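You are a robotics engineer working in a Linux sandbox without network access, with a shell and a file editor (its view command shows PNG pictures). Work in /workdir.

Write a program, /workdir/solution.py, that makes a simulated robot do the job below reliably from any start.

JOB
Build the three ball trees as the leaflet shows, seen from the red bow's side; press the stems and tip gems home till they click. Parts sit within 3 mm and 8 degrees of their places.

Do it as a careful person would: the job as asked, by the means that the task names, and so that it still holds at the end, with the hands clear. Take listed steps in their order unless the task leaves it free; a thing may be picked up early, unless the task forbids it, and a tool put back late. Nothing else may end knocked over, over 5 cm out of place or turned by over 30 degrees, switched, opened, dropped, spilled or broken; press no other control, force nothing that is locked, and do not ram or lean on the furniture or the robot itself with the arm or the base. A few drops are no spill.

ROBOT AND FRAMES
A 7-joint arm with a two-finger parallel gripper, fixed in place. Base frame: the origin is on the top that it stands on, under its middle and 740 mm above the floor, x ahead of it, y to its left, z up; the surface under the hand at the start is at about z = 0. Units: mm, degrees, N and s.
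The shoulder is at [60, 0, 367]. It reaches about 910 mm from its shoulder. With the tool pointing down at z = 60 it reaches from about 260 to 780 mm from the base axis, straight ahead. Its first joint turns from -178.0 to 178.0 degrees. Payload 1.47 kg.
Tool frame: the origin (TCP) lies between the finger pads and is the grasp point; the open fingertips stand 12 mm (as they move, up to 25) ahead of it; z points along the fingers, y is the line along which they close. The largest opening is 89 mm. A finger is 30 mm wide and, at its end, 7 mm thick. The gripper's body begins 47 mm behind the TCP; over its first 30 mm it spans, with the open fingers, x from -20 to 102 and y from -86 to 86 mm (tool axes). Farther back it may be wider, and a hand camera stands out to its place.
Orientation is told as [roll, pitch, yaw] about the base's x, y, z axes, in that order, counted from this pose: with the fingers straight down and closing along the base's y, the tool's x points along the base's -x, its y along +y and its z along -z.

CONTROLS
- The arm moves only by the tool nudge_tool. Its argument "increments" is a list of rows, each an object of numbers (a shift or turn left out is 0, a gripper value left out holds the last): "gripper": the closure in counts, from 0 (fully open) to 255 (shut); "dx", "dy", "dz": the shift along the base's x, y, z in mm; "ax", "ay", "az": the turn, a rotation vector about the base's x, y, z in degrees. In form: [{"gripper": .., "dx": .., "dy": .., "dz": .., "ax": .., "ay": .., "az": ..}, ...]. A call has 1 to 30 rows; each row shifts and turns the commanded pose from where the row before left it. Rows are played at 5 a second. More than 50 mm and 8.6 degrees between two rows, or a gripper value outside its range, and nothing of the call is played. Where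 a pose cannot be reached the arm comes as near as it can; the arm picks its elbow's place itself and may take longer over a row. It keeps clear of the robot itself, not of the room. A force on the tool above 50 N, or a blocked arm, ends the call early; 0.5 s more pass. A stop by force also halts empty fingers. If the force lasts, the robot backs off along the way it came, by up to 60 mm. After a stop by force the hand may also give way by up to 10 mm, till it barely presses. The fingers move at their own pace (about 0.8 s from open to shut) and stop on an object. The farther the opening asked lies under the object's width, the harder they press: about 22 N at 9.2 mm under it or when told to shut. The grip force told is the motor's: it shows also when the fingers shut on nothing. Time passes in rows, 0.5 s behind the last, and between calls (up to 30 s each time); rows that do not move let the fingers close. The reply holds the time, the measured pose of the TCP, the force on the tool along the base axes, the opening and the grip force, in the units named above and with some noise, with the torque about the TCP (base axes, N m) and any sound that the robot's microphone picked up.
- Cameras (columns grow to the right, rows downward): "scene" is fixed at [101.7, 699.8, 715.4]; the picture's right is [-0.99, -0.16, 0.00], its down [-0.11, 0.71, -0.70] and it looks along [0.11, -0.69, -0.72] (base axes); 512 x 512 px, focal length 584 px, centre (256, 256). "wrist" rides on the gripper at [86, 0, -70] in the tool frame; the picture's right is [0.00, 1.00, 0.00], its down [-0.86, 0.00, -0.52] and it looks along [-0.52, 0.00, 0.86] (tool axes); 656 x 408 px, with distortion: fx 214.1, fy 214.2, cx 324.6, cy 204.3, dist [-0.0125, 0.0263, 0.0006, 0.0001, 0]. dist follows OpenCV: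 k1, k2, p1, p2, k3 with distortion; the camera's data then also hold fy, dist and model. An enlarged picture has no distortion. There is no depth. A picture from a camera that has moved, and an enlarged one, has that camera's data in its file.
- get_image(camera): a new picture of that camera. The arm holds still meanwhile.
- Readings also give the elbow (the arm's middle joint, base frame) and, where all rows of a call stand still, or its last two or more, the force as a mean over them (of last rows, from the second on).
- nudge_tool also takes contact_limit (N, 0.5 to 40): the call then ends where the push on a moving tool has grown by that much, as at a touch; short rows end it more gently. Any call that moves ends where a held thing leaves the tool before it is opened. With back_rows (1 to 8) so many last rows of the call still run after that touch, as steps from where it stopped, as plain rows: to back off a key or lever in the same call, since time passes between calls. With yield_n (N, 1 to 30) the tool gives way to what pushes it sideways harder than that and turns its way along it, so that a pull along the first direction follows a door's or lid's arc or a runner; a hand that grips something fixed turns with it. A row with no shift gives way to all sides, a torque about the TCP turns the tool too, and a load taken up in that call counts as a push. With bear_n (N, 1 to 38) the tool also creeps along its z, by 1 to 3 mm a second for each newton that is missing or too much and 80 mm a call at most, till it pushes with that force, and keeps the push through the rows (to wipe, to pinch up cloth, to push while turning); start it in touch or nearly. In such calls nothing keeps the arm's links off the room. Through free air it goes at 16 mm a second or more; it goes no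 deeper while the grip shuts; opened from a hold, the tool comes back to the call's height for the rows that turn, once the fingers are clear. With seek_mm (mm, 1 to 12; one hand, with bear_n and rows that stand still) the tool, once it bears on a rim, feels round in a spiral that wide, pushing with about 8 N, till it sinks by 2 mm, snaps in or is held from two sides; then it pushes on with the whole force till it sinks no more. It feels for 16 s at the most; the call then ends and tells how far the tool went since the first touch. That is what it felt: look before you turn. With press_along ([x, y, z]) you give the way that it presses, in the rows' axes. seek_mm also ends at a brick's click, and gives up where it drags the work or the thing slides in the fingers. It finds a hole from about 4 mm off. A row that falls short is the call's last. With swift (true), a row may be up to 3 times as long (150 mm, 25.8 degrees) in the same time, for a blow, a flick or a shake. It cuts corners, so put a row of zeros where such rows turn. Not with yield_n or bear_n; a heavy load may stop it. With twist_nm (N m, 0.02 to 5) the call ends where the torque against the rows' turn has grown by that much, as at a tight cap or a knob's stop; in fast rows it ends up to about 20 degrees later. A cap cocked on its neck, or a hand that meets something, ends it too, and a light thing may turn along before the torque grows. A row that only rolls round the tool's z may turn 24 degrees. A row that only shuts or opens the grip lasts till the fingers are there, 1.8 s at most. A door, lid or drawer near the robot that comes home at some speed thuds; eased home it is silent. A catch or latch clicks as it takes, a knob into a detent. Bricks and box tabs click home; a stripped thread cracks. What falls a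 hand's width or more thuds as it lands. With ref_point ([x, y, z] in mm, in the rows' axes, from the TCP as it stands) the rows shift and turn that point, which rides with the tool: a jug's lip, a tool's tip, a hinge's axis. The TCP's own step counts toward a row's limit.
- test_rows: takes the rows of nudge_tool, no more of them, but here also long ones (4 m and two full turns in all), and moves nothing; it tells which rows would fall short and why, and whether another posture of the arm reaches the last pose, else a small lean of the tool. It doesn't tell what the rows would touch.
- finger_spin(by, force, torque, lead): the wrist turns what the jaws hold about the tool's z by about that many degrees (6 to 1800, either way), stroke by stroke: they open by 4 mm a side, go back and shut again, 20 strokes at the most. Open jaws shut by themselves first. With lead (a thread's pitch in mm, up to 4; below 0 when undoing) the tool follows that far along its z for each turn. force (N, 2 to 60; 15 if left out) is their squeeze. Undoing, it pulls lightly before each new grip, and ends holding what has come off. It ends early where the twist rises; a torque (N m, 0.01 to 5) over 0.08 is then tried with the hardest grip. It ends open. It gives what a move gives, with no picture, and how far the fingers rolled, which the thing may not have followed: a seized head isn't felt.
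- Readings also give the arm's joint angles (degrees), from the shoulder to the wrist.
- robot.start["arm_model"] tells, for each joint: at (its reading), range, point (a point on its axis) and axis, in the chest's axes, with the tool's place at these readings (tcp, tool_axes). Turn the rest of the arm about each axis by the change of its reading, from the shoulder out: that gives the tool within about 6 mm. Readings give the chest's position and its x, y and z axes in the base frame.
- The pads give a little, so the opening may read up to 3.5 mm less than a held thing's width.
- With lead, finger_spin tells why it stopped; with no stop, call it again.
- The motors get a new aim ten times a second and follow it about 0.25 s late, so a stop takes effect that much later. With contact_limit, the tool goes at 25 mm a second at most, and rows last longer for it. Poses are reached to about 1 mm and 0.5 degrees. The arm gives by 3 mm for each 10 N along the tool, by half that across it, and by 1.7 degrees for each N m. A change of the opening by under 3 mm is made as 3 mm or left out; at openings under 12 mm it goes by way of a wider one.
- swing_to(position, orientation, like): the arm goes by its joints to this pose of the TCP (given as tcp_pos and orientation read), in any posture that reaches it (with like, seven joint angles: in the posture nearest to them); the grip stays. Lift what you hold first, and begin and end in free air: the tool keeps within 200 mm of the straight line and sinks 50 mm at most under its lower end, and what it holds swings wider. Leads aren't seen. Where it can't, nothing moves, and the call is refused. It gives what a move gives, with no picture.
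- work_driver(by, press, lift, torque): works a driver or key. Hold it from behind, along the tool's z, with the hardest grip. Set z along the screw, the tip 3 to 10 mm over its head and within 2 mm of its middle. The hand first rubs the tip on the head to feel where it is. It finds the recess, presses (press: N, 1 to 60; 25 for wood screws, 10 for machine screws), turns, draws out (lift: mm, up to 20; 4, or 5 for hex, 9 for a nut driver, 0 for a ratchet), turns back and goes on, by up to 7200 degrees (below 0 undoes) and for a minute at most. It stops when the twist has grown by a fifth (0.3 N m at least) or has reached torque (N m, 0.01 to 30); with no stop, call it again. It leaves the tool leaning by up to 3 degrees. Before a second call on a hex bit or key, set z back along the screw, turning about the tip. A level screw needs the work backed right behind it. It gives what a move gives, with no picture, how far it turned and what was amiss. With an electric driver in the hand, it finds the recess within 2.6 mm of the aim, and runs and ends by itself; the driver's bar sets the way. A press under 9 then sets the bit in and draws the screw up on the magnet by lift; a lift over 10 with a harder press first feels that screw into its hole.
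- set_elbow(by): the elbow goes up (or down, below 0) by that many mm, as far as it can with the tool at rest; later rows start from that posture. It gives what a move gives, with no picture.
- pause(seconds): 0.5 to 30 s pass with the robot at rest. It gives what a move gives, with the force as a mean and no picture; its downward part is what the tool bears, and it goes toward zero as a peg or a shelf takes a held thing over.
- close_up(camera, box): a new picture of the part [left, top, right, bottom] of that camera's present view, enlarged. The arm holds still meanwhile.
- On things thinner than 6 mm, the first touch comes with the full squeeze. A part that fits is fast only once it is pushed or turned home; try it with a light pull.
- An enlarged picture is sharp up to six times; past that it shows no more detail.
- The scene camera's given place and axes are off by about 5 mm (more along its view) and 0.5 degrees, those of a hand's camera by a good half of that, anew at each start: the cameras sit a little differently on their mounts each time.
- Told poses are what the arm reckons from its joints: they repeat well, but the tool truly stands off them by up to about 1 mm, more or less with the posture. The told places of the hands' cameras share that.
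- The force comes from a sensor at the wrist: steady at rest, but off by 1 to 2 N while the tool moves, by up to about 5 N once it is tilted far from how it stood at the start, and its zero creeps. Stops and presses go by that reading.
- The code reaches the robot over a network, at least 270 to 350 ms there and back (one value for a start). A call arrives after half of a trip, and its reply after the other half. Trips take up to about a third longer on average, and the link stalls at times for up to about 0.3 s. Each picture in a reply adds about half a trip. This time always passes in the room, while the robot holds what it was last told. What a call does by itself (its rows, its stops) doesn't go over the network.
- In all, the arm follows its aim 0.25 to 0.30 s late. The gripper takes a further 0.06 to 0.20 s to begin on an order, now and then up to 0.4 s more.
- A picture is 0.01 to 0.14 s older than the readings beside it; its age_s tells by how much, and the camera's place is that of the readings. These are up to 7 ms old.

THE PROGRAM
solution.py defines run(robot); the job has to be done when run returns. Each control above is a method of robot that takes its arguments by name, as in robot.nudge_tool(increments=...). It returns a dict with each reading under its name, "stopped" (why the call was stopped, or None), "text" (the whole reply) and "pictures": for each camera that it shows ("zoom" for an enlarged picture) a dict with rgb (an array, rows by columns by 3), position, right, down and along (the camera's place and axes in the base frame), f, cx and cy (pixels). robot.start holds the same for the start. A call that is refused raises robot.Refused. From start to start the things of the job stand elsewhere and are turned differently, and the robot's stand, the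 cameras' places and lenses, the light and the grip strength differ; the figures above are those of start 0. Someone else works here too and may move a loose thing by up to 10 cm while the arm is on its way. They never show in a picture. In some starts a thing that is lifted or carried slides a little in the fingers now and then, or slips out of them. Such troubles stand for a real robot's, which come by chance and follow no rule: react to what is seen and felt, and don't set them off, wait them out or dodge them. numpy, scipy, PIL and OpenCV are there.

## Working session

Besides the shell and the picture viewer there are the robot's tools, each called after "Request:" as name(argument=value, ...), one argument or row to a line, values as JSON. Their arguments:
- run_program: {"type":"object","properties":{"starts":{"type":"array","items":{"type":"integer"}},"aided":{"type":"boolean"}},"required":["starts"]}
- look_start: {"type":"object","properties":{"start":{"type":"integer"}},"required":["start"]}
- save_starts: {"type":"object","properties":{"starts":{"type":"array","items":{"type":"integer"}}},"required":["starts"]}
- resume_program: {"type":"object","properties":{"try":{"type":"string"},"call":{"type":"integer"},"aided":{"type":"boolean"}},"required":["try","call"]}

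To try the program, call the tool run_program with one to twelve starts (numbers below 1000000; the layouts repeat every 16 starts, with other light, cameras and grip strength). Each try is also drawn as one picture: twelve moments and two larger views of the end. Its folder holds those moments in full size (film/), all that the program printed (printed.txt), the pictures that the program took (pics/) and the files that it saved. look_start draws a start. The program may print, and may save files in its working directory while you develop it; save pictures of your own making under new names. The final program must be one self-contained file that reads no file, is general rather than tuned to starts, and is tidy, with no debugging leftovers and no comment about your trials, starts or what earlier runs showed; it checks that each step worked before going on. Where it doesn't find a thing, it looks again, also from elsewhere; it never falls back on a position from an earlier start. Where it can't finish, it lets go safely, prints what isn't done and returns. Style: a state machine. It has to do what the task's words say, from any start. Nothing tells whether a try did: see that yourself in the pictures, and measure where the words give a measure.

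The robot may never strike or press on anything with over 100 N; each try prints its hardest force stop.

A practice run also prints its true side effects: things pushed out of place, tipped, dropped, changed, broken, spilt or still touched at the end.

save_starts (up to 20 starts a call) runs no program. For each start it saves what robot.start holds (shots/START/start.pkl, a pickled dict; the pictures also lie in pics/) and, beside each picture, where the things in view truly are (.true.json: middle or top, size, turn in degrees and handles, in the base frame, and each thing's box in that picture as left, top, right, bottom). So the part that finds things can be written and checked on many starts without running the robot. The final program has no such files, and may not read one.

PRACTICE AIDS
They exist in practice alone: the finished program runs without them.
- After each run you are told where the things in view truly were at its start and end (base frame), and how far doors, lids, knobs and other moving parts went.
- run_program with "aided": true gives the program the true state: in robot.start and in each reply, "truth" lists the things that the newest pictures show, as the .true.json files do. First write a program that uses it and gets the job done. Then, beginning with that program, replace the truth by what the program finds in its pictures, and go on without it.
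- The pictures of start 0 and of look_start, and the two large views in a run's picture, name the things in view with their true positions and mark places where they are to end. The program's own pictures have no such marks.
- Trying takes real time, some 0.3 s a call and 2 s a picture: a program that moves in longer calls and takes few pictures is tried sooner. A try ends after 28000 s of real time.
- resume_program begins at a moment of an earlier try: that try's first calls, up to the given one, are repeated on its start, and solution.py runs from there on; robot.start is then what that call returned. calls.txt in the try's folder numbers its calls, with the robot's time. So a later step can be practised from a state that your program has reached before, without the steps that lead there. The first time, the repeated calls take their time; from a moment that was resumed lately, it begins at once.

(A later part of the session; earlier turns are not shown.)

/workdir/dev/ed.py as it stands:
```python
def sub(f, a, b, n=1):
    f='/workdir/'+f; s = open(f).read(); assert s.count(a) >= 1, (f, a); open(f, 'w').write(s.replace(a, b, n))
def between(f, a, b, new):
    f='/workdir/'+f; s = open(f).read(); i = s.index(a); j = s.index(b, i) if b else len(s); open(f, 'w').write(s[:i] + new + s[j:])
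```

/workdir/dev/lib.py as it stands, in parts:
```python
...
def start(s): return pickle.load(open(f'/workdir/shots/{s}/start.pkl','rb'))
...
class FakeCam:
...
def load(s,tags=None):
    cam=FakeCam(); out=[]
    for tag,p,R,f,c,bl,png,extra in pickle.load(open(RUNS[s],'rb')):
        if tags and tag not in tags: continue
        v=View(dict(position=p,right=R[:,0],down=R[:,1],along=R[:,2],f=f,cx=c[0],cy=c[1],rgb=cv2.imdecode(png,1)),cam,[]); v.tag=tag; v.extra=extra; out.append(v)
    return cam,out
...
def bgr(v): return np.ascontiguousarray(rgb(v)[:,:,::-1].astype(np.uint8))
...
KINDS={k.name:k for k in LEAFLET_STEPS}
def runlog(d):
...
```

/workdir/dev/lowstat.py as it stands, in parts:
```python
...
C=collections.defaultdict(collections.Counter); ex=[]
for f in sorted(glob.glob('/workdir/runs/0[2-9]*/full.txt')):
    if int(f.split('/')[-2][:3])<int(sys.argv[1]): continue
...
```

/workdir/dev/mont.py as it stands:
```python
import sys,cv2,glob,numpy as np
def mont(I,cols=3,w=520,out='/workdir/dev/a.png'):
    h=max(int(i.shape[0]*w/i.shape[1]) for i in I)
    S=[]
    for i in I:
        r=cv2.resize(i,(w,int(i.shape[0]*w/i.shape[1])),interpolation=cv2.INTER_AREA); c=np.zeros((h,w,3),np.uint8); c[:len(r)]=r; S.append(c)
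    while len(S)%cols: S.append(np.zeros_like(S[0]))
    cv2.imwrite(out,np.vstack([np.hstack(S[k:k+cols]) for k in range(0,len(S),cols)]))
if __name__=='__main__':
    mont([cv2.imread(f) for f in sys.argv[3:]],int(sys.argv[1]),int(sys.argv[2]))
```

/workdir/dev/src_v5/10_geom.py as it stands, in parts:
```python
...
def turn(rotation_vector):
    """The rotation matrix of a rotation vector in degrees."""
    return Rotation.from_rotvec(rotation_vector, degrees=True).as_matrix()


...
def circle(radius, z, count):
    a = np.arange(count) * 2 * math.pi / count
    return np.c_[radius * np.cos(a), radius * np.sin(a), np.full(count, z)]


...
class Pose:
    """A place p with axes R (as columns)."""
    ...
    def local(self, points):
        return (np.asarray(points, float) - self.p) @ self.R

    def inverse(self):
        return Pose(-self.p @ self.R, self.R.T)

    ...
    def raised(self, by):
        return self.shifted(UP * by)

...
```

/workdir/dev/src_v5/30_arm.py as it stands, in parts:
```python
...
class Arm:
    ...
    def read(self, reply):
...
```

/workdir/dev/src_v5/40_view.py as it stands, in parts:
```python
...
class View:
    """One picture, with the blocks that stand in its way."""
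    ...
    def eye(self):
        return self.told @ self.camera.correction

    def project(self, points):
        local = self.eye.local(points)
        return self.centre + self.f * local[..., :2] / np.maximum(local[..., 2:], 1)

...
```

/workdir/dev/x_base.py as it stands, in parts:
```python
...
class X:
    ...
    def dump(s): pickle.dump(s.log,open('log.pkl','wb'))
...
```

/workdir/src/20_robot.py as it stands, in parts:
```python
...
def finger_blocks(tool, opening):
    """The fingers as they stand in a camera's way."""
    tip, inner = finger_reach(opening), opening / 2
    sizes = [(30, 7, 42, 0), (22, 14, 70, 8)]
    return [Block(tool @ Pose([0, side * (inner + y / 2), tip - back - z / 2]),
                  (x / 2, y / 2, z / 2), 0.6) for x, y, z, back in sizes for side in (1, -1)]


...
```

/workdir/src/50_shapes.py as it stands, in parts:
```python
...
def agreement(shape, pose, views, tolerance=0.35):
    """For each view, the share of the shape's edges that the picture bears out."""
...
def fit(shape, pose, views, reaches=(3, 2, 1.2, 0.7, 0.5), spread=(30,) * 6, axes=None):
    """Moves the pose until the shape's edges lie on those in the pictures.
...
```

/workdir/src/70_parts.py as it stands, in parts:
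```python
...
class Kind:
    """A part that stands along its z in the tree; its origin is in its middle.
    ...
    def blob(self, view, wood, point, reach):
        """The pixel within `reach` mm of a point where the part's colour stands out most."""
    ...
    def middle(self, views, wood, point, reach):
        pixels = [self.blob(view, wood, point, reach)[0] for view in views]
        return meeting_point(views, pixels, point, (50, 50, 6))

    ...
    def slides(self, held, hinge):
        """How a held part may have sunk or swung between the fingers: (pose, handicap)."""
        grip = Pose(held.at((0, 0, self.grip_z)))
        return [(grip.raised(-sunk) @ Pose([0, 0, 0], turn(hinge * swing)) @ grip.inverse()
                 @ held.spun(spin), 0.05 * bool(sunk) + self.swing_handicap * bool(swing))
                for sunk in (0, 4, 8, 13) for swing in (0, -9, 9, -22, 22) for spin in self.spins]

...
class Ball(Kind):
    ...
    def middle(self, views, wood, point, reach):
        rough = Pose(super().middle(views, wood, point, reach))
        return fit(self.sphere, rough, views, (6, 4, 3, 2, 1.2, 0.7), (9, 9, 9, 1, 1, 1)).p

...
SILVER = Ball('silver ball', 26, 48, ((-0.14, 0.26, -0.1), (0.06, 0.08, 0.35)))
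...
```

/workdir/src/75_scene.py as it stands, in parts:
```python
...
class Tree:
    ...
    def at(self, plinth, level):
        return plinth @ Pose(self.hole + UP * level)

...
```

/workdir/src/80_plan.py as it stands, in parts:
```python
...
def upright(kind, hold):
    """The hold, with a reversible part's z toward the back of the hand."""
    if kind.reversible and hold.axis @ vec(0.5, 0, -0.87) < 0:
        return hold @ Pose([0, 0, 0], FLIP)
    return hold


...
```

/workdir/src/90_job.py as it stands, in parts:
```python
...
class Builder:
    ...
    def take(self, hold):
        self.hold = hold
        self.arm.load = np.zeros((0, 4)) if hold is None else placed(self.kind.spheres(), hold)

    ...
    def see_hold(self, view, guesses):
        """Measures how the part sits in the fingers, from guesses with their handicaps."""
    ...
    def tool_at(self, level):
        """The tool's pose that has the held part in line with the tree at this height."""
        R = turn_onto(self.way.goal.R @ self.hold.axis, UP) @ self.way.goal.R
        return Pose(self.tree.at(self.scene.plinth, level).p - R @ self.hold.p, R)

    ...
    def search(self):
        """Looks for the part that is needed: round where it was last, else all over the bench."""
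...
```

View /workdir/dev/a.png

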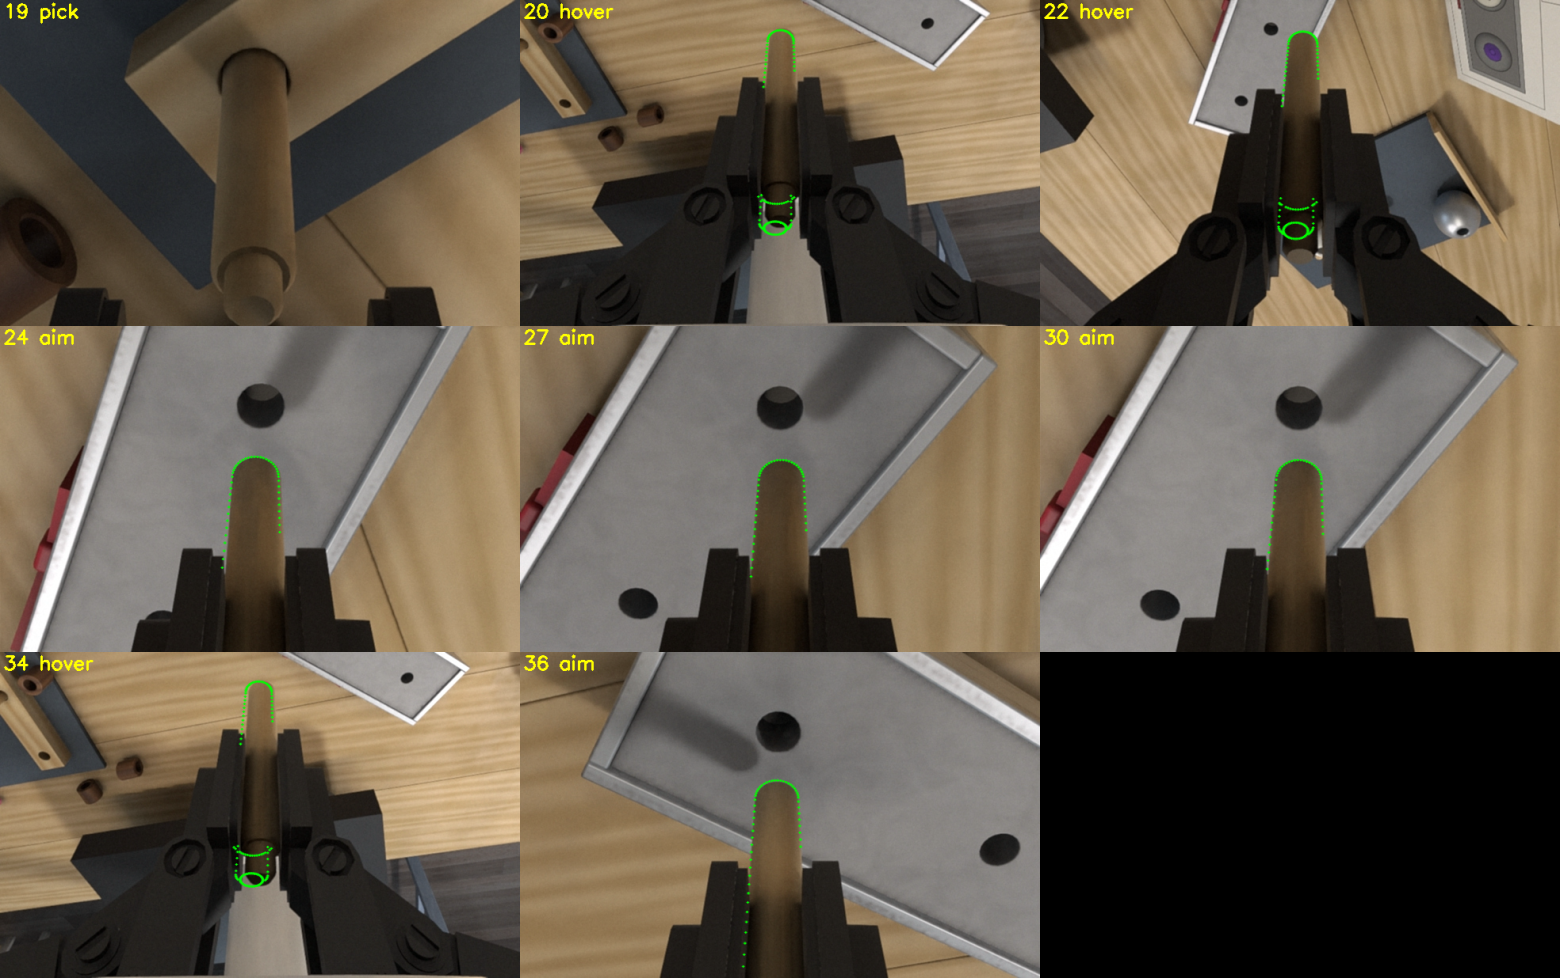

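```bash
cd /workdir/dev; cat > stemhold.py <<'EOF'
from lib import *
import os,re
out=[]
for f in sorted(glob.glob('/workdir/runs/02[2-9]*/log.pkl')):
    d=os.path.dirname(f)
    try: L=pickle.load(open(f,'rb'))
    except Exception: continue
    txt=open(d+'/full.txt').read()
    for i,x in enumerate(L):
        if x[0]=='hover' and L[i-1][0]=='pick' and 'stem' in x[7]['kind']:
            j=next(k for k in range(i,len(L)) if L[k][0]=='aim')
            seg=txt[txt.index(f'[{j} aim]'):]; seg=seg[:re.search(r'\[\d+ (check|hover|find|insp)|did not',seg).start()]
            push=re.findall(r"low \['push'\] (\S+)",seg); rubs=re.findall(r"low \['rub'\] (\S+)",seg)
            h=re.search(r'hold \[(.*?)\] \[(.*?)\]',seg); dp,dr=(np.array(g.split(),float) for g in h.groups())
            hp,hR=L[j][7]['hold']
            out.append(dict(name=d.split('/')[-1],hover=x,aim=L[j],used=(hp+dp,turn(dr)@hR),push=push and float(push[0]),rubs=[float(r) for r in rubs]))
pickle.dump(out,open('stemhold.pkl','wb')); print(len(out))
EOF
timeout 300 python stemhold.py; cat > t.py <<'EOF'
from lib import *
import sys
def view(x):
    tag,p,R,f,c,_,png,e=x; cam=FakeCam(); cam.correction=Pose(*e['corr']); tool=Pose(*e['tool'])
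    return View(dict(position=p,right=R[:,0],down=R[:,1],along=R[:,2],f=f,cx=c[0],cy=c[1],rgb=cv2.imdecode(png,1)),cam,finger_blocks(tool,e['opening'])),tool,Pose(*e['hold']),KINDS[e['kind']]
def see(kind,v,tool,guesses,spread):
    poses=[fit(kind.shape,g,[v],spread=spread,axes=tool.R) for g,_ in guesses]
    s=[agreement(kind.shape,p,[v])[0]-h for p,(_,h) in zip(poses,guesses)]
    return tool.inverse()@poses[np.argmax(s)],max(s)
for d in pickle.load(open('stemhold.pkl','rb')):
    v,tool,hold,kind=view(d['hover']); v2,tool2,_,_=view(d['aim']); used=Pose(*d['used']); f0=hold.at(kind.ends[0]); o=[]
    for spread in ((2,1,2,1,3,1),(0.3,1,4,1,0.3,1),(0.12,1,4,1,0.12,1)):
        h,s=see(kind,v,tool,kind.slides(tool@hold,tool.R[:,1]),spread); h,s2=see(kind,v2,tool2,[(tool2@h,0)],spread)
        o.append(f"{(h.at(kind.ends[0])-f0).round(1)} {s:.2f} {s2:.2f}")
    print(d['name'][:3],d['name'][9:].ljust(6),kind.name[0],' | '.join(o),d['push'],d['rubs'][:1],len(d['rubs']),flush=True)
EOF
timeout 570 python t.py
```

```text
79
022 1600   s [-0.   0.4  1.2] 0.75 0.89 | [0.  0.4 0.9] 0.75 0.90 | [0.  0.4 1. ] 0.75 0.90 19.2 [] 0
022 1600   m [-0.4  0.3  0.1] 0.72 0.92 | [-0.1  0.3 -0.5] 0.71 0.92 | [-0.   0.3 -0.8] 0.71 0.91 18.9 [] 0
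022 1600   t [ 0.8  0.2 -0.2] 0.61 0.90 | [0.4 0.2 1.4] 0.60 0.90 | [0.6 0.2 0.6] 0.59 0.90 18.6 [] 0
022 1606   s [0.7 0.3 0.3] 0.65 0.83 | [0.  0.3 1.4] 0.61 0.83 | [0.  0.3 1.4] 0.61 0.83 19.1 [3.3] 1
022 1606   m [-0.6  0.6 -0.2] 0.67 0.83 | [-0.1  0.6 -1.2] 0.65 0.82 | [-0.   0.6 -1.4] 0.64 0.81 18.9 [] 0
022 1606   t [-0.7 -0.2  0.7] 0.69 0.83 | [-0.  -0.2 -0.9] 0.68 0.84 | [-0.  -0.2 -1. ] 0.67 0.84 19.1 [3.3] 1
022 1611   s [-0.2  0.7 -0.2] 0.77 0.80 | [-0.   0.7 -0.4] 0.71 0.78 | [-0.   0.7 -0.4] 0.71 0.78 19.1 [2.9] 1
022 1611   m [-0.6  0.7  0.2] 0.70 0.88 | [-0.2  0.7 -0.6] 0.66 0.87 | [-0.   0.7 -0.9] 0.66 0.87 18.9 [3.9] 1
022 1611   t [-1.1  0.9  0. ] 0.69 0.93 | [-0.2  0.9 -1.9] 0.66 0.92 | [-0.   0.9 -2.4] 0.66 0.91 19.5 [] 0
022 1612   s [ 0.5  0.7 -0.5] 0.87 0.80 | [0.1 0.6 0.2] 0.79 0.82 | [0.  0.6 0.5] 0.80 0.82 18.4 [] 0
022 1612   m [-0.7  0.4  0.1] 0.75 0.92 | [ 0.   0.4 -1.3] 0.72 0.93 | [ 0.   0.4 -1.3] 0.72 0.93 18.7 [] 0
022 1612   t [ 0.7  0.  -0. ] 0.77 0.93 | [0.2 0.  1.7] 0.73 0.92 | [ 0.  -0.   2.3] 0.72 0.91 19.0 [] 0
022 1615   s [ 1.2 -0.6  0.1] 0.44 0.79 | [ 0.  -0.6  2.1] 0.41 0.79 | [ 0.  -0.6  2.1] 0.42 0.79 18.3 [] 0
022 1615   m [-0.3 -0.9  0.3] 0.63 0.90 | [-0.1 -0.9 -0.2] 0.63 0.89 | [-0.  -0.9 -0.3] 0.63 0.89 18.5 [] 0
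022 1615   t [-0.7 -0.7  0.6] 0.50 0.77 | [-0.1 -0.7 -1. ] 0.50 0.76 | [-0.  -0.7 -1.2] 0.50 0.76 19.8 [] 0
022 70001  s [0.5 0.8 0.8] 0.68 0.78 | [0.  0.8 1.4] 0.64 0.78 | [0.  0.8 1.5] 0.64 0.78 19.8 [] 0
022 70001  m [-0.3  0.3 -0.2] 0.79 0.93 | [ 0.   0.3 -0.9] 0.76 0.93 | [ 0.   0.3 -0.8] 0.76 0.93 18.6 [] 0
022 70001  t [0.2 0.7 0.5] 0.70 0.81 | [0.1 0.7 0.6] 0.66 0.81 | [0.  0.7 0.8] 0.67 0.81 19.4 [3.9] 1
022 70005  s [-0.   0.4 -0.1] 0.89 0.93 | [ 0.1  0.4 -0.5] 0.86 0.93 | [ 0.   0.4 -0.3] 0.85 0.93 18.9 [2.8] 1
022 70005  m [-0.7  0.6  0.4] 0.69 0.85 | [ 0.   0.6 -0.9] 0.69 0.84 | [ 0.   0.6 -0.9] 0.69 0.84 19.1 [] 0
022 70005  t [-0.4  0.9  0.1] 0.73 0.93 | [-0.   0.9 -0.9] 0.70 0.94 | [ 0.   0.9 -1. ] 0.70 0.94 19.0 [3.1] 1
023 35     s [-0.8  0.4  0.4] 0.87 0.78 | [-0.1  0.4 -1. ] 0.87 0.75 | [-0.   0.4 -1.2] 0.87 0.74 19.0 [] 0
023 35     m [-0.5  0.4  0.5] 0.76 0.91 | [-0.2  0.4 -0.3] 0.75 0.91 | [-0.   0.4 -0.6] 0.75 0.91 18.9 [3.1] 1
023 35     t [0.2 0.4 0.7] 0.73 0.90 | [0.1 0.4 0.9] 0.72 0.90 | [0.  0.4 1.2] 0.72 0.90 19.4 [] 0
023 40     s [ 0.9  0.1 -0.5] 0.67 0.84 | [0.  0.1 0.9] 0.58 0.83 | [0.  0.  0.9] 0.58 0.83 18.6 [] 0
023 40     m [-1.3  0.1 -0.8] 0.85 0.86 | [-0.2  0.  -3.8] 0.79 0.83 | [-0.  -0.  -4.2] 0.79 0.82 17.6 [] 0
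023 40     t [ 0.5 -0.5  0.5] 0.69 0.57 | [ 0.  -0.4  0.9] 0.67 0.60 | [ 0.  -0.4  0.9] 0.67 0.60 [] [-0.1] 6
023 41     s [-0.7 -0.5  0.2] 0.71 0.95 | [ 0.  -0.5 -1.2] 0.72 0.94 | [ 0.  -0.5 -1.2] 0.71 0.94 18.3 [] 0
023 41     m [-0.3 -0.1 -0.3] 0.77 0.79 | [ 0.  -0.1 -0.9] 0.77 0.79 | [ 0.  -0.1 -0.9] 0.77 0.79 18.3 [] 0
023 41     t [-1.4 -0.3 -0.6] 0.80 0.89 | [-0.2 -0.3 -4.3] 0.80 0.84 | [-0.  -0.3 -4.8] 0.80 0.83 18.4 [] 0
023 45     s [-0.2  0.2 -0.6] 0.84 0.83 | [-0.   0.2 -0.9] 0.79 0.83 | [-0.   0.2 -0.9] 0.78 0.83 18.3 [] 0
023 45     m [-0.1  0.2  0.1] 0.63 0.80 | [ 0.1  0.2 -0.3] 0.63 0.80 | [ 0.   0.2 -0.2] 0.63 0.79 19.0 [] 0
023 45     t [ 0.   0.2 -0.2] 0.68 0.92 | [-0.1  0.2  0.3] 0.69 0.92 | [-0.   0.2  0. ] 0.68 0.92 18.9 [] 0
023 50     s [-0.8  0.3  0.1] 0.67 0.83 | [-0.1  0.3 -1.2] 0.64 0.79 | [-0.   0.3 -1.3] 0.64 0.79 19.1 [] 0
023 50     m [-0.6 -0.2  0. ] 0.79 0.81 | [-0.1 -0.2 -1.6] 0.79 0.81 | [-0.  -0.2 -1.8] 0.79 0.81 18.0 [] 0
023 50     t [-0.4 -0.3  0.4] 0.61 0.88 | [-0.1 -0.3 -0.3] 0.61 0.88 | [-0.  -0.3 -0.6] 0.60 0.87 18.8 [] 0
023 62     s [1.3 0.4 0.1] 0.85 0.89 | [0.1 0.4 2. ] 0.76 0.88 | [0.  0.4 2.2] 0.75 0.87 18.7 [] 0
023 62     m [-0.9  0.7 -0.5] 0.74 0.82 | [-0.1  0.7 -2.2] 0.73 0.82 | [-0.   0.7 -2.4] 0.73 0.82 18.2 [] 0
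023 62     t [-0.8  0.3  0.5] 0.70 0.93 | [-0.2  0.3 -1.1] 0.66 0.93 | [-0.   0.3 -1.5] 0.65 0.92 19.2 [] 0
024 44     s [-0.5  0.4  0.3] 0.82 0.77 | [-0.   0.4 -0.5] 0.79 0.78 | [-0.   0.4 -0.6] 0.78 0.78 [] [3.5] 1
024 44     m [1.2 0.8 0.4] 0.81 0.94 | [0.1 0.8 2.5] 0.78 0.92 | [0.  0.8 2.7] 0.78 0.91 [] [] 0
024 44     t [ 1.   1.  -0.6] 0.67 0.91 | [0.2 1.  1.9] 0.63 0.90 | [0.  1.  2.5] 0.63 0.89 [] [] 0
024 51     s [-0.1 -0.  -0.7] 0.87 0.76 | [-0.1 -0.  -0.6] 0.85 0.75 | [-0.  -0.  -0.8] 0.85 0.75 [] [] 0
024 51     m [ 0.3  0.6 -0. ] 0.84 0.95 | [0.1 0.6 0.2] 0.81 0.95 | [0.  0.6 0.5] 0.81 0.95 [] [] 0
024 51     t [0.1 0.2 0.2] 0.72 0.95 | [0.1 0.2 0.3] 0.71 0.95 | [0.  0.2 0.5] 0.70 0.95 [] [] 0
024 59     s [-0.6  1.   0.3] 0.79 0.86 | [-0.1  1.  -0.8] 0.79 0.85 | [-0.  1. -1.] 0.81 0.85 [] [2.8] 1
024 59     m [ 0.8  0.5 -0.9] 0.77 0.93 | [0.2 0.5 0.4] 0.74 0.93 | [0.  0.5 0.7] 0.74 0.92 [] [] 0
024 59     t [-0.1  1.1 -0.5] 0.65 0.94 | [ 0.1  1.1 -1.3] 0.64 0.93 | [ 0.   1.1 -1. ] 0.63 0.92 [] [] 0
026 10013  s [-0.8 -0.6 -0.4] 0.78 0.90 | [-0.1 -0.6 -1.8] 0.77 0.88 | [-0.  -0.6 -1.9] 0.77 0.87 18.5 [] 0
026 10013  m [ 0.1 -0.   0.2] 0.69 0.84 | [ 0.1 -0.   0.2] 0.66 0.84 | [ 0.  -0.   0.4] 0.67 0.84 18.5 [2.5] 1
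026 10013  t [-0.5 -0.4 -0.1] 0.76 0.86 | [-0.1 -0.4 -1.3] 0.71 0.86 | [-0.  -0.4 -1.6] 0.71 0.86 18.9 [] 0
026 11009  s [0.5 0.4 0. ] 0.64 0.81 | [0.  0.4 0.8] 0.64 0.81 | [0.  0.4 0.9] 0.64 0.81 18.9 [3.3] 1
026 11009  m [-0.   0.8  1. ] 0.70 0.90 | [0.  0.8 0.9] 0.71 0.89 | [0.  0.8 1. ] 0.71 0.90 19.3 [3.6] 1
026 11009  t [-0.3  0.9  0.2] 0.57 0.79 | [-0.1  0.9 -0.4] 0.56 0.79 | [-0.   0.9 -0.6] 0.55 0.78 19.5 [] 0
026 12014  s [0.2 0.2 0.1] 0.82 0.93 | [-0.1  0.2  0.6] 0.81 0.93 | [-0.   0.2  0.4] 0.81 0.93 18.9 [3.3] 1
026 12014  m [ 0.1  0.4 -0.4] 0.77 0.85 | [ 0.1  0.4 -0.4] 0.75 0.84 | [ 0.   0.4 -0.2] 0.74 0.84 18.2 [] 0
026 12014  t [-0.2  0.   0.4] 0.78 0.93 | [ 0.1  0.  -0.3] 0.78 0.93 | [ 0.   0.  -0.1] 0.77 0.93 19.4 [] 0
026 6009   s [-0.   0.2 -0.1] 0.84 0.85 | [ 0.1  0.2 -0.2] 0.77 0.86 | [ 0.   0.2 -0.1] 0.76 0.86 18.8 [] 0
026 6009   m [ 0.5  0.3 -0.7] 0.83 0.93 | [ 0.3  0.3 -0.1] 0.82 0.91 | [0.1 0.3 0.4] 0.80 0.90 17.9 [] 0
026 6009   t [-0.3  0.2 -1. ] 0.83 0.84 | [-0.1  0.2 -1.3] 0.82 0.85 | [-0.   0.2 -1.6] 0.82 0.85 17.8 [] 0
026 8021   s [-0.3  0.7  0.2] 0.83 0.81 | [-0.   0.7 -0.6] 0.83 0.77 | [ 0.   0.7 -0.7] 0.84 0.77 18.2 [] 0
026 8021   m [0.1 0.2 0.4] 0.73 0.80 | [-0.   0.2  0.8] 0.72 0.80 | [-0.   0.2  0.7] 0.71 0.80 18.8 [] 0
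026 8021   t [-2.5  1.   0. ] 0.73 0.89 | [-0.   0.8  1. ] 0.68 0.65 | [-0.   0.8  1. ] 0.68 0.64 16.7 [] 0
026 9003   s [-0.3  0.6  0.9] 0.83 0.82 | [0.  0.6 0.3] 0.83 0.81 | [0.  0.6 0.4] 0.80 0.81 19.3 [3.1] 1
026 9003   m [0.  0.8 0.9] 0.76 0.93 | [0.1 0.8 0.7] 0.73 0.93 | [0.  0.8 0.9] 0.73 0.92 19.5 [] 0
026 9003   t [0.  0.5 0.9] 0.70 0.94 | [0.2 0.6 0.5] 0.68 0.94 | [0.  0.5 0.9] 0.68 0.94 20.1 [] 0
027 13008  s [-3.6  0.9  7. ] 0.56 0.86 | [0.  0.9 0.7] 0.55 0.89 | [0.  0.9 0.8] 0.56 0.89 [] [5.2] 6
027 13008  s [-0.3  0.9  0.2] 0.63 0.88 | [ 0.   1.  -0.4] 0.63 0.87 | [ 0.   1.  -0.3] 0.64 0.87 19.3 [2.3] 2
027 13008  m [-0.5  1.  -0.2] 0.54 0.80 | [-0.1  1.  -1.2] 0.50 0.78 | [-0.   1.  -1.3] 0.50 0.78 18.5 [] 0
027 13008  t [-0.3  1.1 -0.5] 0.57 0.81 | [-0.   1.1 -1. ] 0.52 0.81 | [ 0.   1.1 -1.2] 0.53 0.81 17.4 [] 0
027 14003  s [1.6 0.2 0.4] 0.81 0.79 | [1.3 0.2 1. ] 0.66 0.79 | [1.4 0.2 0.9] 0.66 0.80 19.8 [0.6] 4
027 14003  m [0.7 0.5 0.9] 0.81 0.94 | [0.1 0.5 2. ] 0.76 0.94 | [0.  0.5 2.2] 0.76 0.94 19.4 [] 0
027 14003  t [ 1.4  0.3 -0.6] 0.59 0.93 | [0.3 0.3 3.2] 0.59 0.92 | [0.  0.3 3.9] 0.59 0.91 18.7 [] 0
027 15007  s [-1.  -0.3 -0.1] 0.59 0.76 | [-0.1 -0.4 -1.6] 0.56 0.78 | [-0.  -0.4 -1.7] 0.56 0.78 18.9 [] 0
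027 15007  m [-1.2 -0.4  0.1] 0.76 0.90 | [-0.  -0.4 -2. ] 0.74 0.89 | [-0.  -0.4 -2.1] 0.74 0.89 18.6 [] 0
027 15007  t [-1.1 -0.4  0.9] 0.68 0.85 | [-0.2 -0.4 -1.4] 0.57 0.83 | [-0.  -0.4 -1.7] 0.57 0.82 20.0 [2.9] 1
027 16012  s [-0.2  0.5  0.7] 0.69 0.85 | [0.  0.5 0.4] 0.67 0.86 | [0.  0.6 0.5] 0.67 0.85 18.9 [0.6] 4
027 16012  m [-0.6  0.6  1.2] 0.74 0.90 | [ 0.   0.6 -0. ] 0.72 0.89 | [0.  0.6 0. ] 0.72 0.89 19.5 [4.4] 1
027 16012  t [0.3 0.5 0.5] 0.68 0.92 | [0.1 0.5 1.2] 0.61 0.93 | [0.  0.5 1.4] 0.61 0.92 19.8 [] 0
```

```bash
cd /workdir/dev; cat > t.py <<'EOF'
from lib import *
import sys
def view(x):
    tag,p,R,f,c,_,png,e=x; cam=FakeCam(); cam.correction=Pose(*e['corr']); tool=Pose(*e['tool'])
    return View(dict(position=p,right=R[:,0],down=R[:,1],along=R[:,2],f=f,cx=c[0],cy=c[1],rgb=cv2.imdecode(png,1)),cam,finger_blocks(tool,e['opening'])),tool,Pose(*e['hold']),KINDS[e['kind']]
E=collections.defaultdict(list)
for d in pickle.load(open('stemhold.pkl','rb')):
    v,tool,hold,kind=view(d['hover']); foot=kind.ends[0]
    ref=Pose(*d['used']).at(foot) if d['rubs'][:1]!=[5.2] else hold.at(foot)
    for slide in (0,2,3.5,6,10):
        G=kind.slides((tool@hold).raised(slide),tool.R[:,1])
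        P=[fit(kind.shape,g,[v],spread=(2,1,2,1,3,1),axes=tool.R) for g,_ in G]
        A=np.array([agreement(kind.shape,p,[v])[0]-h for p,(_,h) in zip(P,G)]); stray=np.array([np.linalg.norm((p.at(foot)-g.at(foot))[:2]) for p,(g,_) in zip(P,G)])
        for w,cap in ((0,0),(0.008,0.12),(0.015,0.15),(0.025,0.2)):
            s=A-np.minimum(w*stray**2,cap); e=tool.local(P[s.argmax()].at(foot))-ref
            E[slide,w].append((abs(e[0]),abs(e[2]),s.max()))
for k,e in sorted(E.items()):
    e=np.array(e); print(k,'x>1.5:',(e[:,0]>1.5).sum(),'x>2.5:',(e[:,0]>2.5).sum(),'z>3:',(e[:,1]>3).sum(),'median x',np.median(e[:,0]).round(2),'low',(e[:,2]<0.4).sum())
EOF
timeout 570 python t.py; awk '/--- silver ball middle/{f=1} /--- spacer/{f=0} f' ../runs/027_start15007/full.txt | grep -v '^    [l]' | head -24 | cut -c1-120
```

```text
(0, 0) x>1.5: 2 x>2.5: 2 z>3: 1 median x 0.37 low 0
(0, 0.008) x>1.5: 1 x>2.5: 1 z>3: 1 median x 0.37 low 0
(0, 0.015) x>1.5: 1 x>2.5: 1 z>3: 3 median x 0.37 low 0
(0, 0.025) x>1.5: 1 x>2.5: 1 z>3: 3 median x 0.37 low 0
(2, 0) x>1.5: 9 x>2.5: 1 z>3: 3 median x 0.7 low 1
(2, 0.008) x>1.5: 8 x>2.5: 1 z>3: 1 median x 0.67 low 1
(2, 0.015) x>1.5: 6 x>2.5: 1 z>3: 1 median x 0.65 low 1
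(2, 0.025) x>1.5: 7 x>2.5: 1 z>3: 1 median x 0.65 low 2
(3.5, 0) x>1.5: 5 x>2.5: 2 z>3: 5 median x 0.34 low 0
(3.5, 0.008) x>1.5: 2 x>2.5: 1 z>3: 2 median x 0.31 low 0
(3.5, 0.015) x>1.5: 3 x>2.5: 1 z>3: 3 median x 0.31 low 1
(3.5, 0.025) x>1.5: 2 x>2.5: 0 z>3: 4 median x 0.31 low 1
(6, 0) x>1.5: 8 x>2.5: 3 z>3: 5 median x 0.57 low 2
(6, 0.008) x>1.5: 4 x>2.5: 2 z>3: 2 median x 0.52 low 2
(6, 0.015) x>1.5: 5 x>2.5: 1 z>3: 4 median x 0.55 low 2
(6, 0.025) x>1.5: 4 x>2.5: 2 z>3: 4 median x 0.52 low 3
(10, 0) x>1.5: 9 x>2.5: 1 z>3: 9 median x 0.68 low 1
(10, 0.008) x>1.5: 8 x>2.5: 1 z>3: 8 median x 0.68 low 2
(10, 0.015) x>1.5: 7 x>2.5: 1 z>3: 9 median x 0.68 low 2
(10, 0.025) x>1.5: 6 x>2.5: 0 z>3: 11 median x 0.71 low 4
--- silver ball middle 403
    [57 inspect]
    [58 inspect]
  located [ 114.53 -216.45   45.55] 32.0 0.19 0.0
    [59 inspect]
  located [ 111.64 -216.24   42.6 ] 32.0 0.26 0.02
inspect: no silver ball is to be made out where one was seen
> recover 60
> search 60
    [60 search]
    [61 search]
    [62 search]
  stock silver ball [array([  94., -409.,   33.]), array([ 116., -214.,   30.])]
--- silver ball middle 426
    [63 inspect]
    [64 inspect]
  located [  94.36 -409.07   32.96] 0.0 0.82 0.67
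  plan (1.0, array([-0.  ,  0.  ,  8.02]), 0, 'slant', 0, 68)
    [65 pick]
  fit pick [ 0.26 -0.15 -0.  ] 0.09
pick: the silver ball has moved
> recover 66
--- silver ball middle 447
    [66 inspect]
```

```bash
cd /workdir/dev; cat > /tmp/e.py <<'EOF'
import sys; sys.path.insert(0,'/workdir/dev')
from ed import *
between('src/90_job.py','    def see_hold(self, view, guesses):','    def tool_at(self, level):','''    def see_hold(self, view, guesses):
        """Measures how the part sits in the fingers, from guesses with their handicaps.

        One picture hardly tells depth, so a fit whose foot strays from its guess counts less.
        """
        kind, tool, fits = self.kind, self.arm.pose, []
        for guess, handicap in guesses:
            pose = fit(kind.shape, guess, [view], spread=(2, 1, 2, 1, 3, 1), axes=tool.R)
            stray = (pose.at(kind.ends[0]) - guess.at(kind.ends[0]))[:2]
            handicap += min(0.008 * stray @ stray, 0.12)
            fits.append((agreement(kind.shape, pose, [view])[0] - handicap, pose))
        support, pose = max(fits, key=lambda entry: entry[0])
        if support > 0.4:
            self.take(upright(kind, tool.inverse() @ pose))

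''')
EOF
python3 /tmp/e.py; cat > t.py <<'EOF'
from lib import *
V=runlog('027_start15007'); T=Pose([116,-215,33]); I=[]
for i in (57,58,59,69,70):
    v=V[i]; print(i,v.tag,v.part.p,agreement(SILVER.sphere,T,[v],1.5), SILVER.blob(v,v.wood,v.part.p,14)[1], v.eye.p)
    im=bgr(v); u=SILVER.blob(v,v.wood,v.part.p,14)[0]; cv2.circle(im,tuple(map(int,u)),5,(0,0,255),-1); cv2.circle(im,tuple(map(int,v.project(T.p))),5,(0,255,0),-1); I.append(im)
print(SILVER.middle(V[57:59],v.wood,V[57].part.p,14), Kind.middle(SILVER,V[57:59],v.wood,V[57].part.p,14))
mont(I,3,520)
EOF
timeout 200 python t.py
```

```text
57 inspect [ 116.89 -214.23   33.5 ] [0.8] 0.5192818 [ 118.71 -364.6   296.51]
58 inspect [ 116.89 -214.23   33.5 ] [0.84] 0.37817106 [ 308.41 -168.55  296.2 ]
59 inspect [ 116.89 -214.23   33.5 ] [0.74] 0.5188779 [ -70.55 -272.47  296.4 ]
69 search [  94.36 -409.07   32.96] [0.77] 0.038895566 [ 296.75 -346.9   291.2 ]
70 search [  94.36 -409.07   32.96] [0.] 0.07316786 [ -59.19 -265.09  291.5 ]
[ 115.83 -219.16   47.95] [ 114.63 -218.35   46.43]
```

View /workdir/dev/a.png

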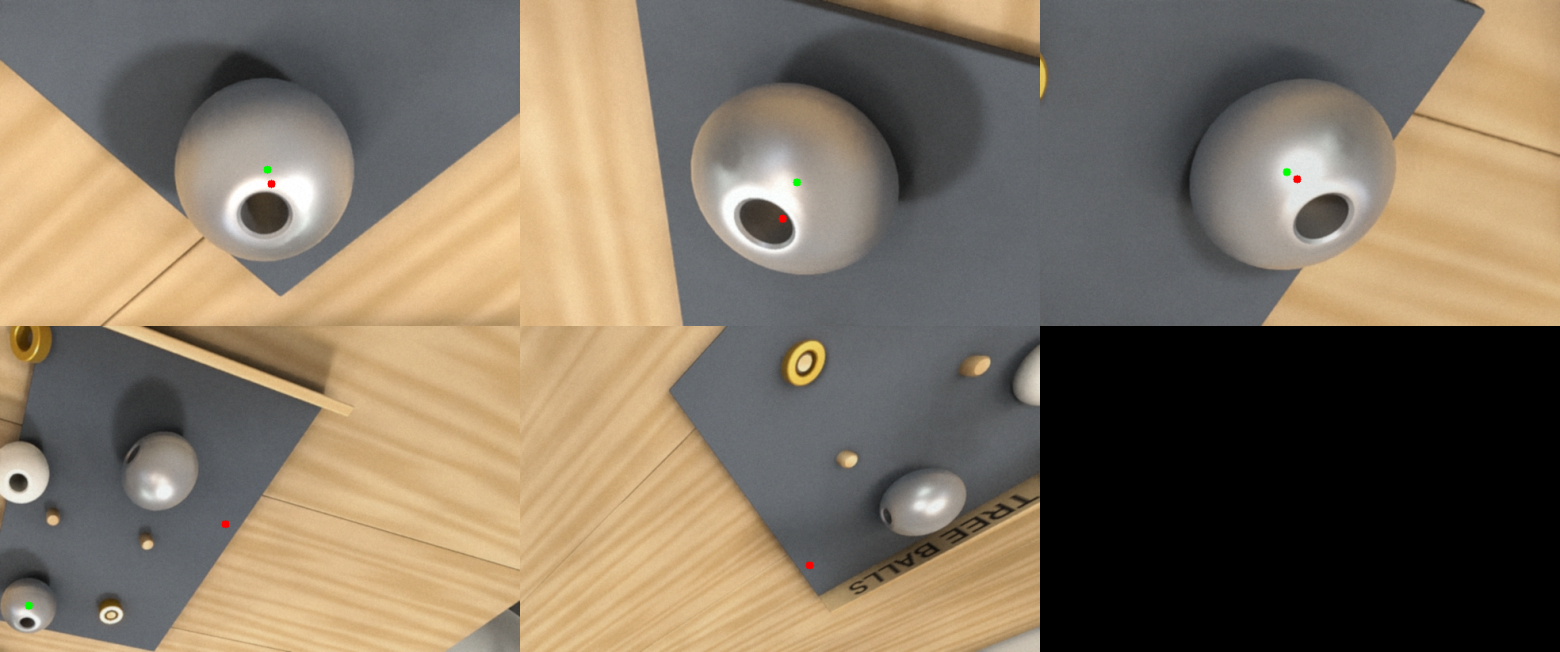

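```bash
cd /workdir && ls && ls src dev && wc -l src/*.py && cat dev/build.sh
```

```text
__pycache__
dev
pics
runs
shots
solution.py
src
start0
dev:
a.png
b.png
base0.py
boards.pkl
build.sh
collect.py
dims.py
e1.py
ed.py
exp_base.py
gem_mc.py
gem_why.py
hold_eval.py
hold_eval2.py
holds.py
inj.py
inj_gem.py
inj_lib.py
inj_off.py
inj_press.py
lay_mc.py
lib.py
loc.pkl
loc.py
lowstat.py
mem.py
mont.py
p1.txt
plan.py
rack_eval.py
rack_test.py
racks.pkl
scene0.png
scene1.png
scene2.png
scene3.png
scenes.pkl
scenes.py
show.py
src_v1
src_v5
stemhold.pkl
stemhold.py
t.py
t2.py
tab.py
tap.py
x1.py
x_base.py

src:
00_head.py
10_geom.py
20_robot.py
30_arm.py
40_view.py
50_shapes.py
60_survey.py
70_parts.py
75_scene.py
80_plan.py
90_job.py
    15 src/00_head.py
   145 src/10_geom.py
   152 src/20_robot.py
   188 src/30_arm.py
   115 src/40_view.py
   279 src/50_shapes.py
   180 src/60_survey.py
   263 src/70_parts.py
   243 src/75_scene.py
   266 src/80_plan.py
   502 src/90_job.py
  2348 total
#!/bin/bash
cd /workdir; if [ "$1" = final ]; then cat src/*.py > solution.py; else cat src/*.py dev/tap.py $1 > solution.py; fi; python3 -m py_compile solution.py; python3 -m pyflakes solution.py 2>/dev/null; true
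```

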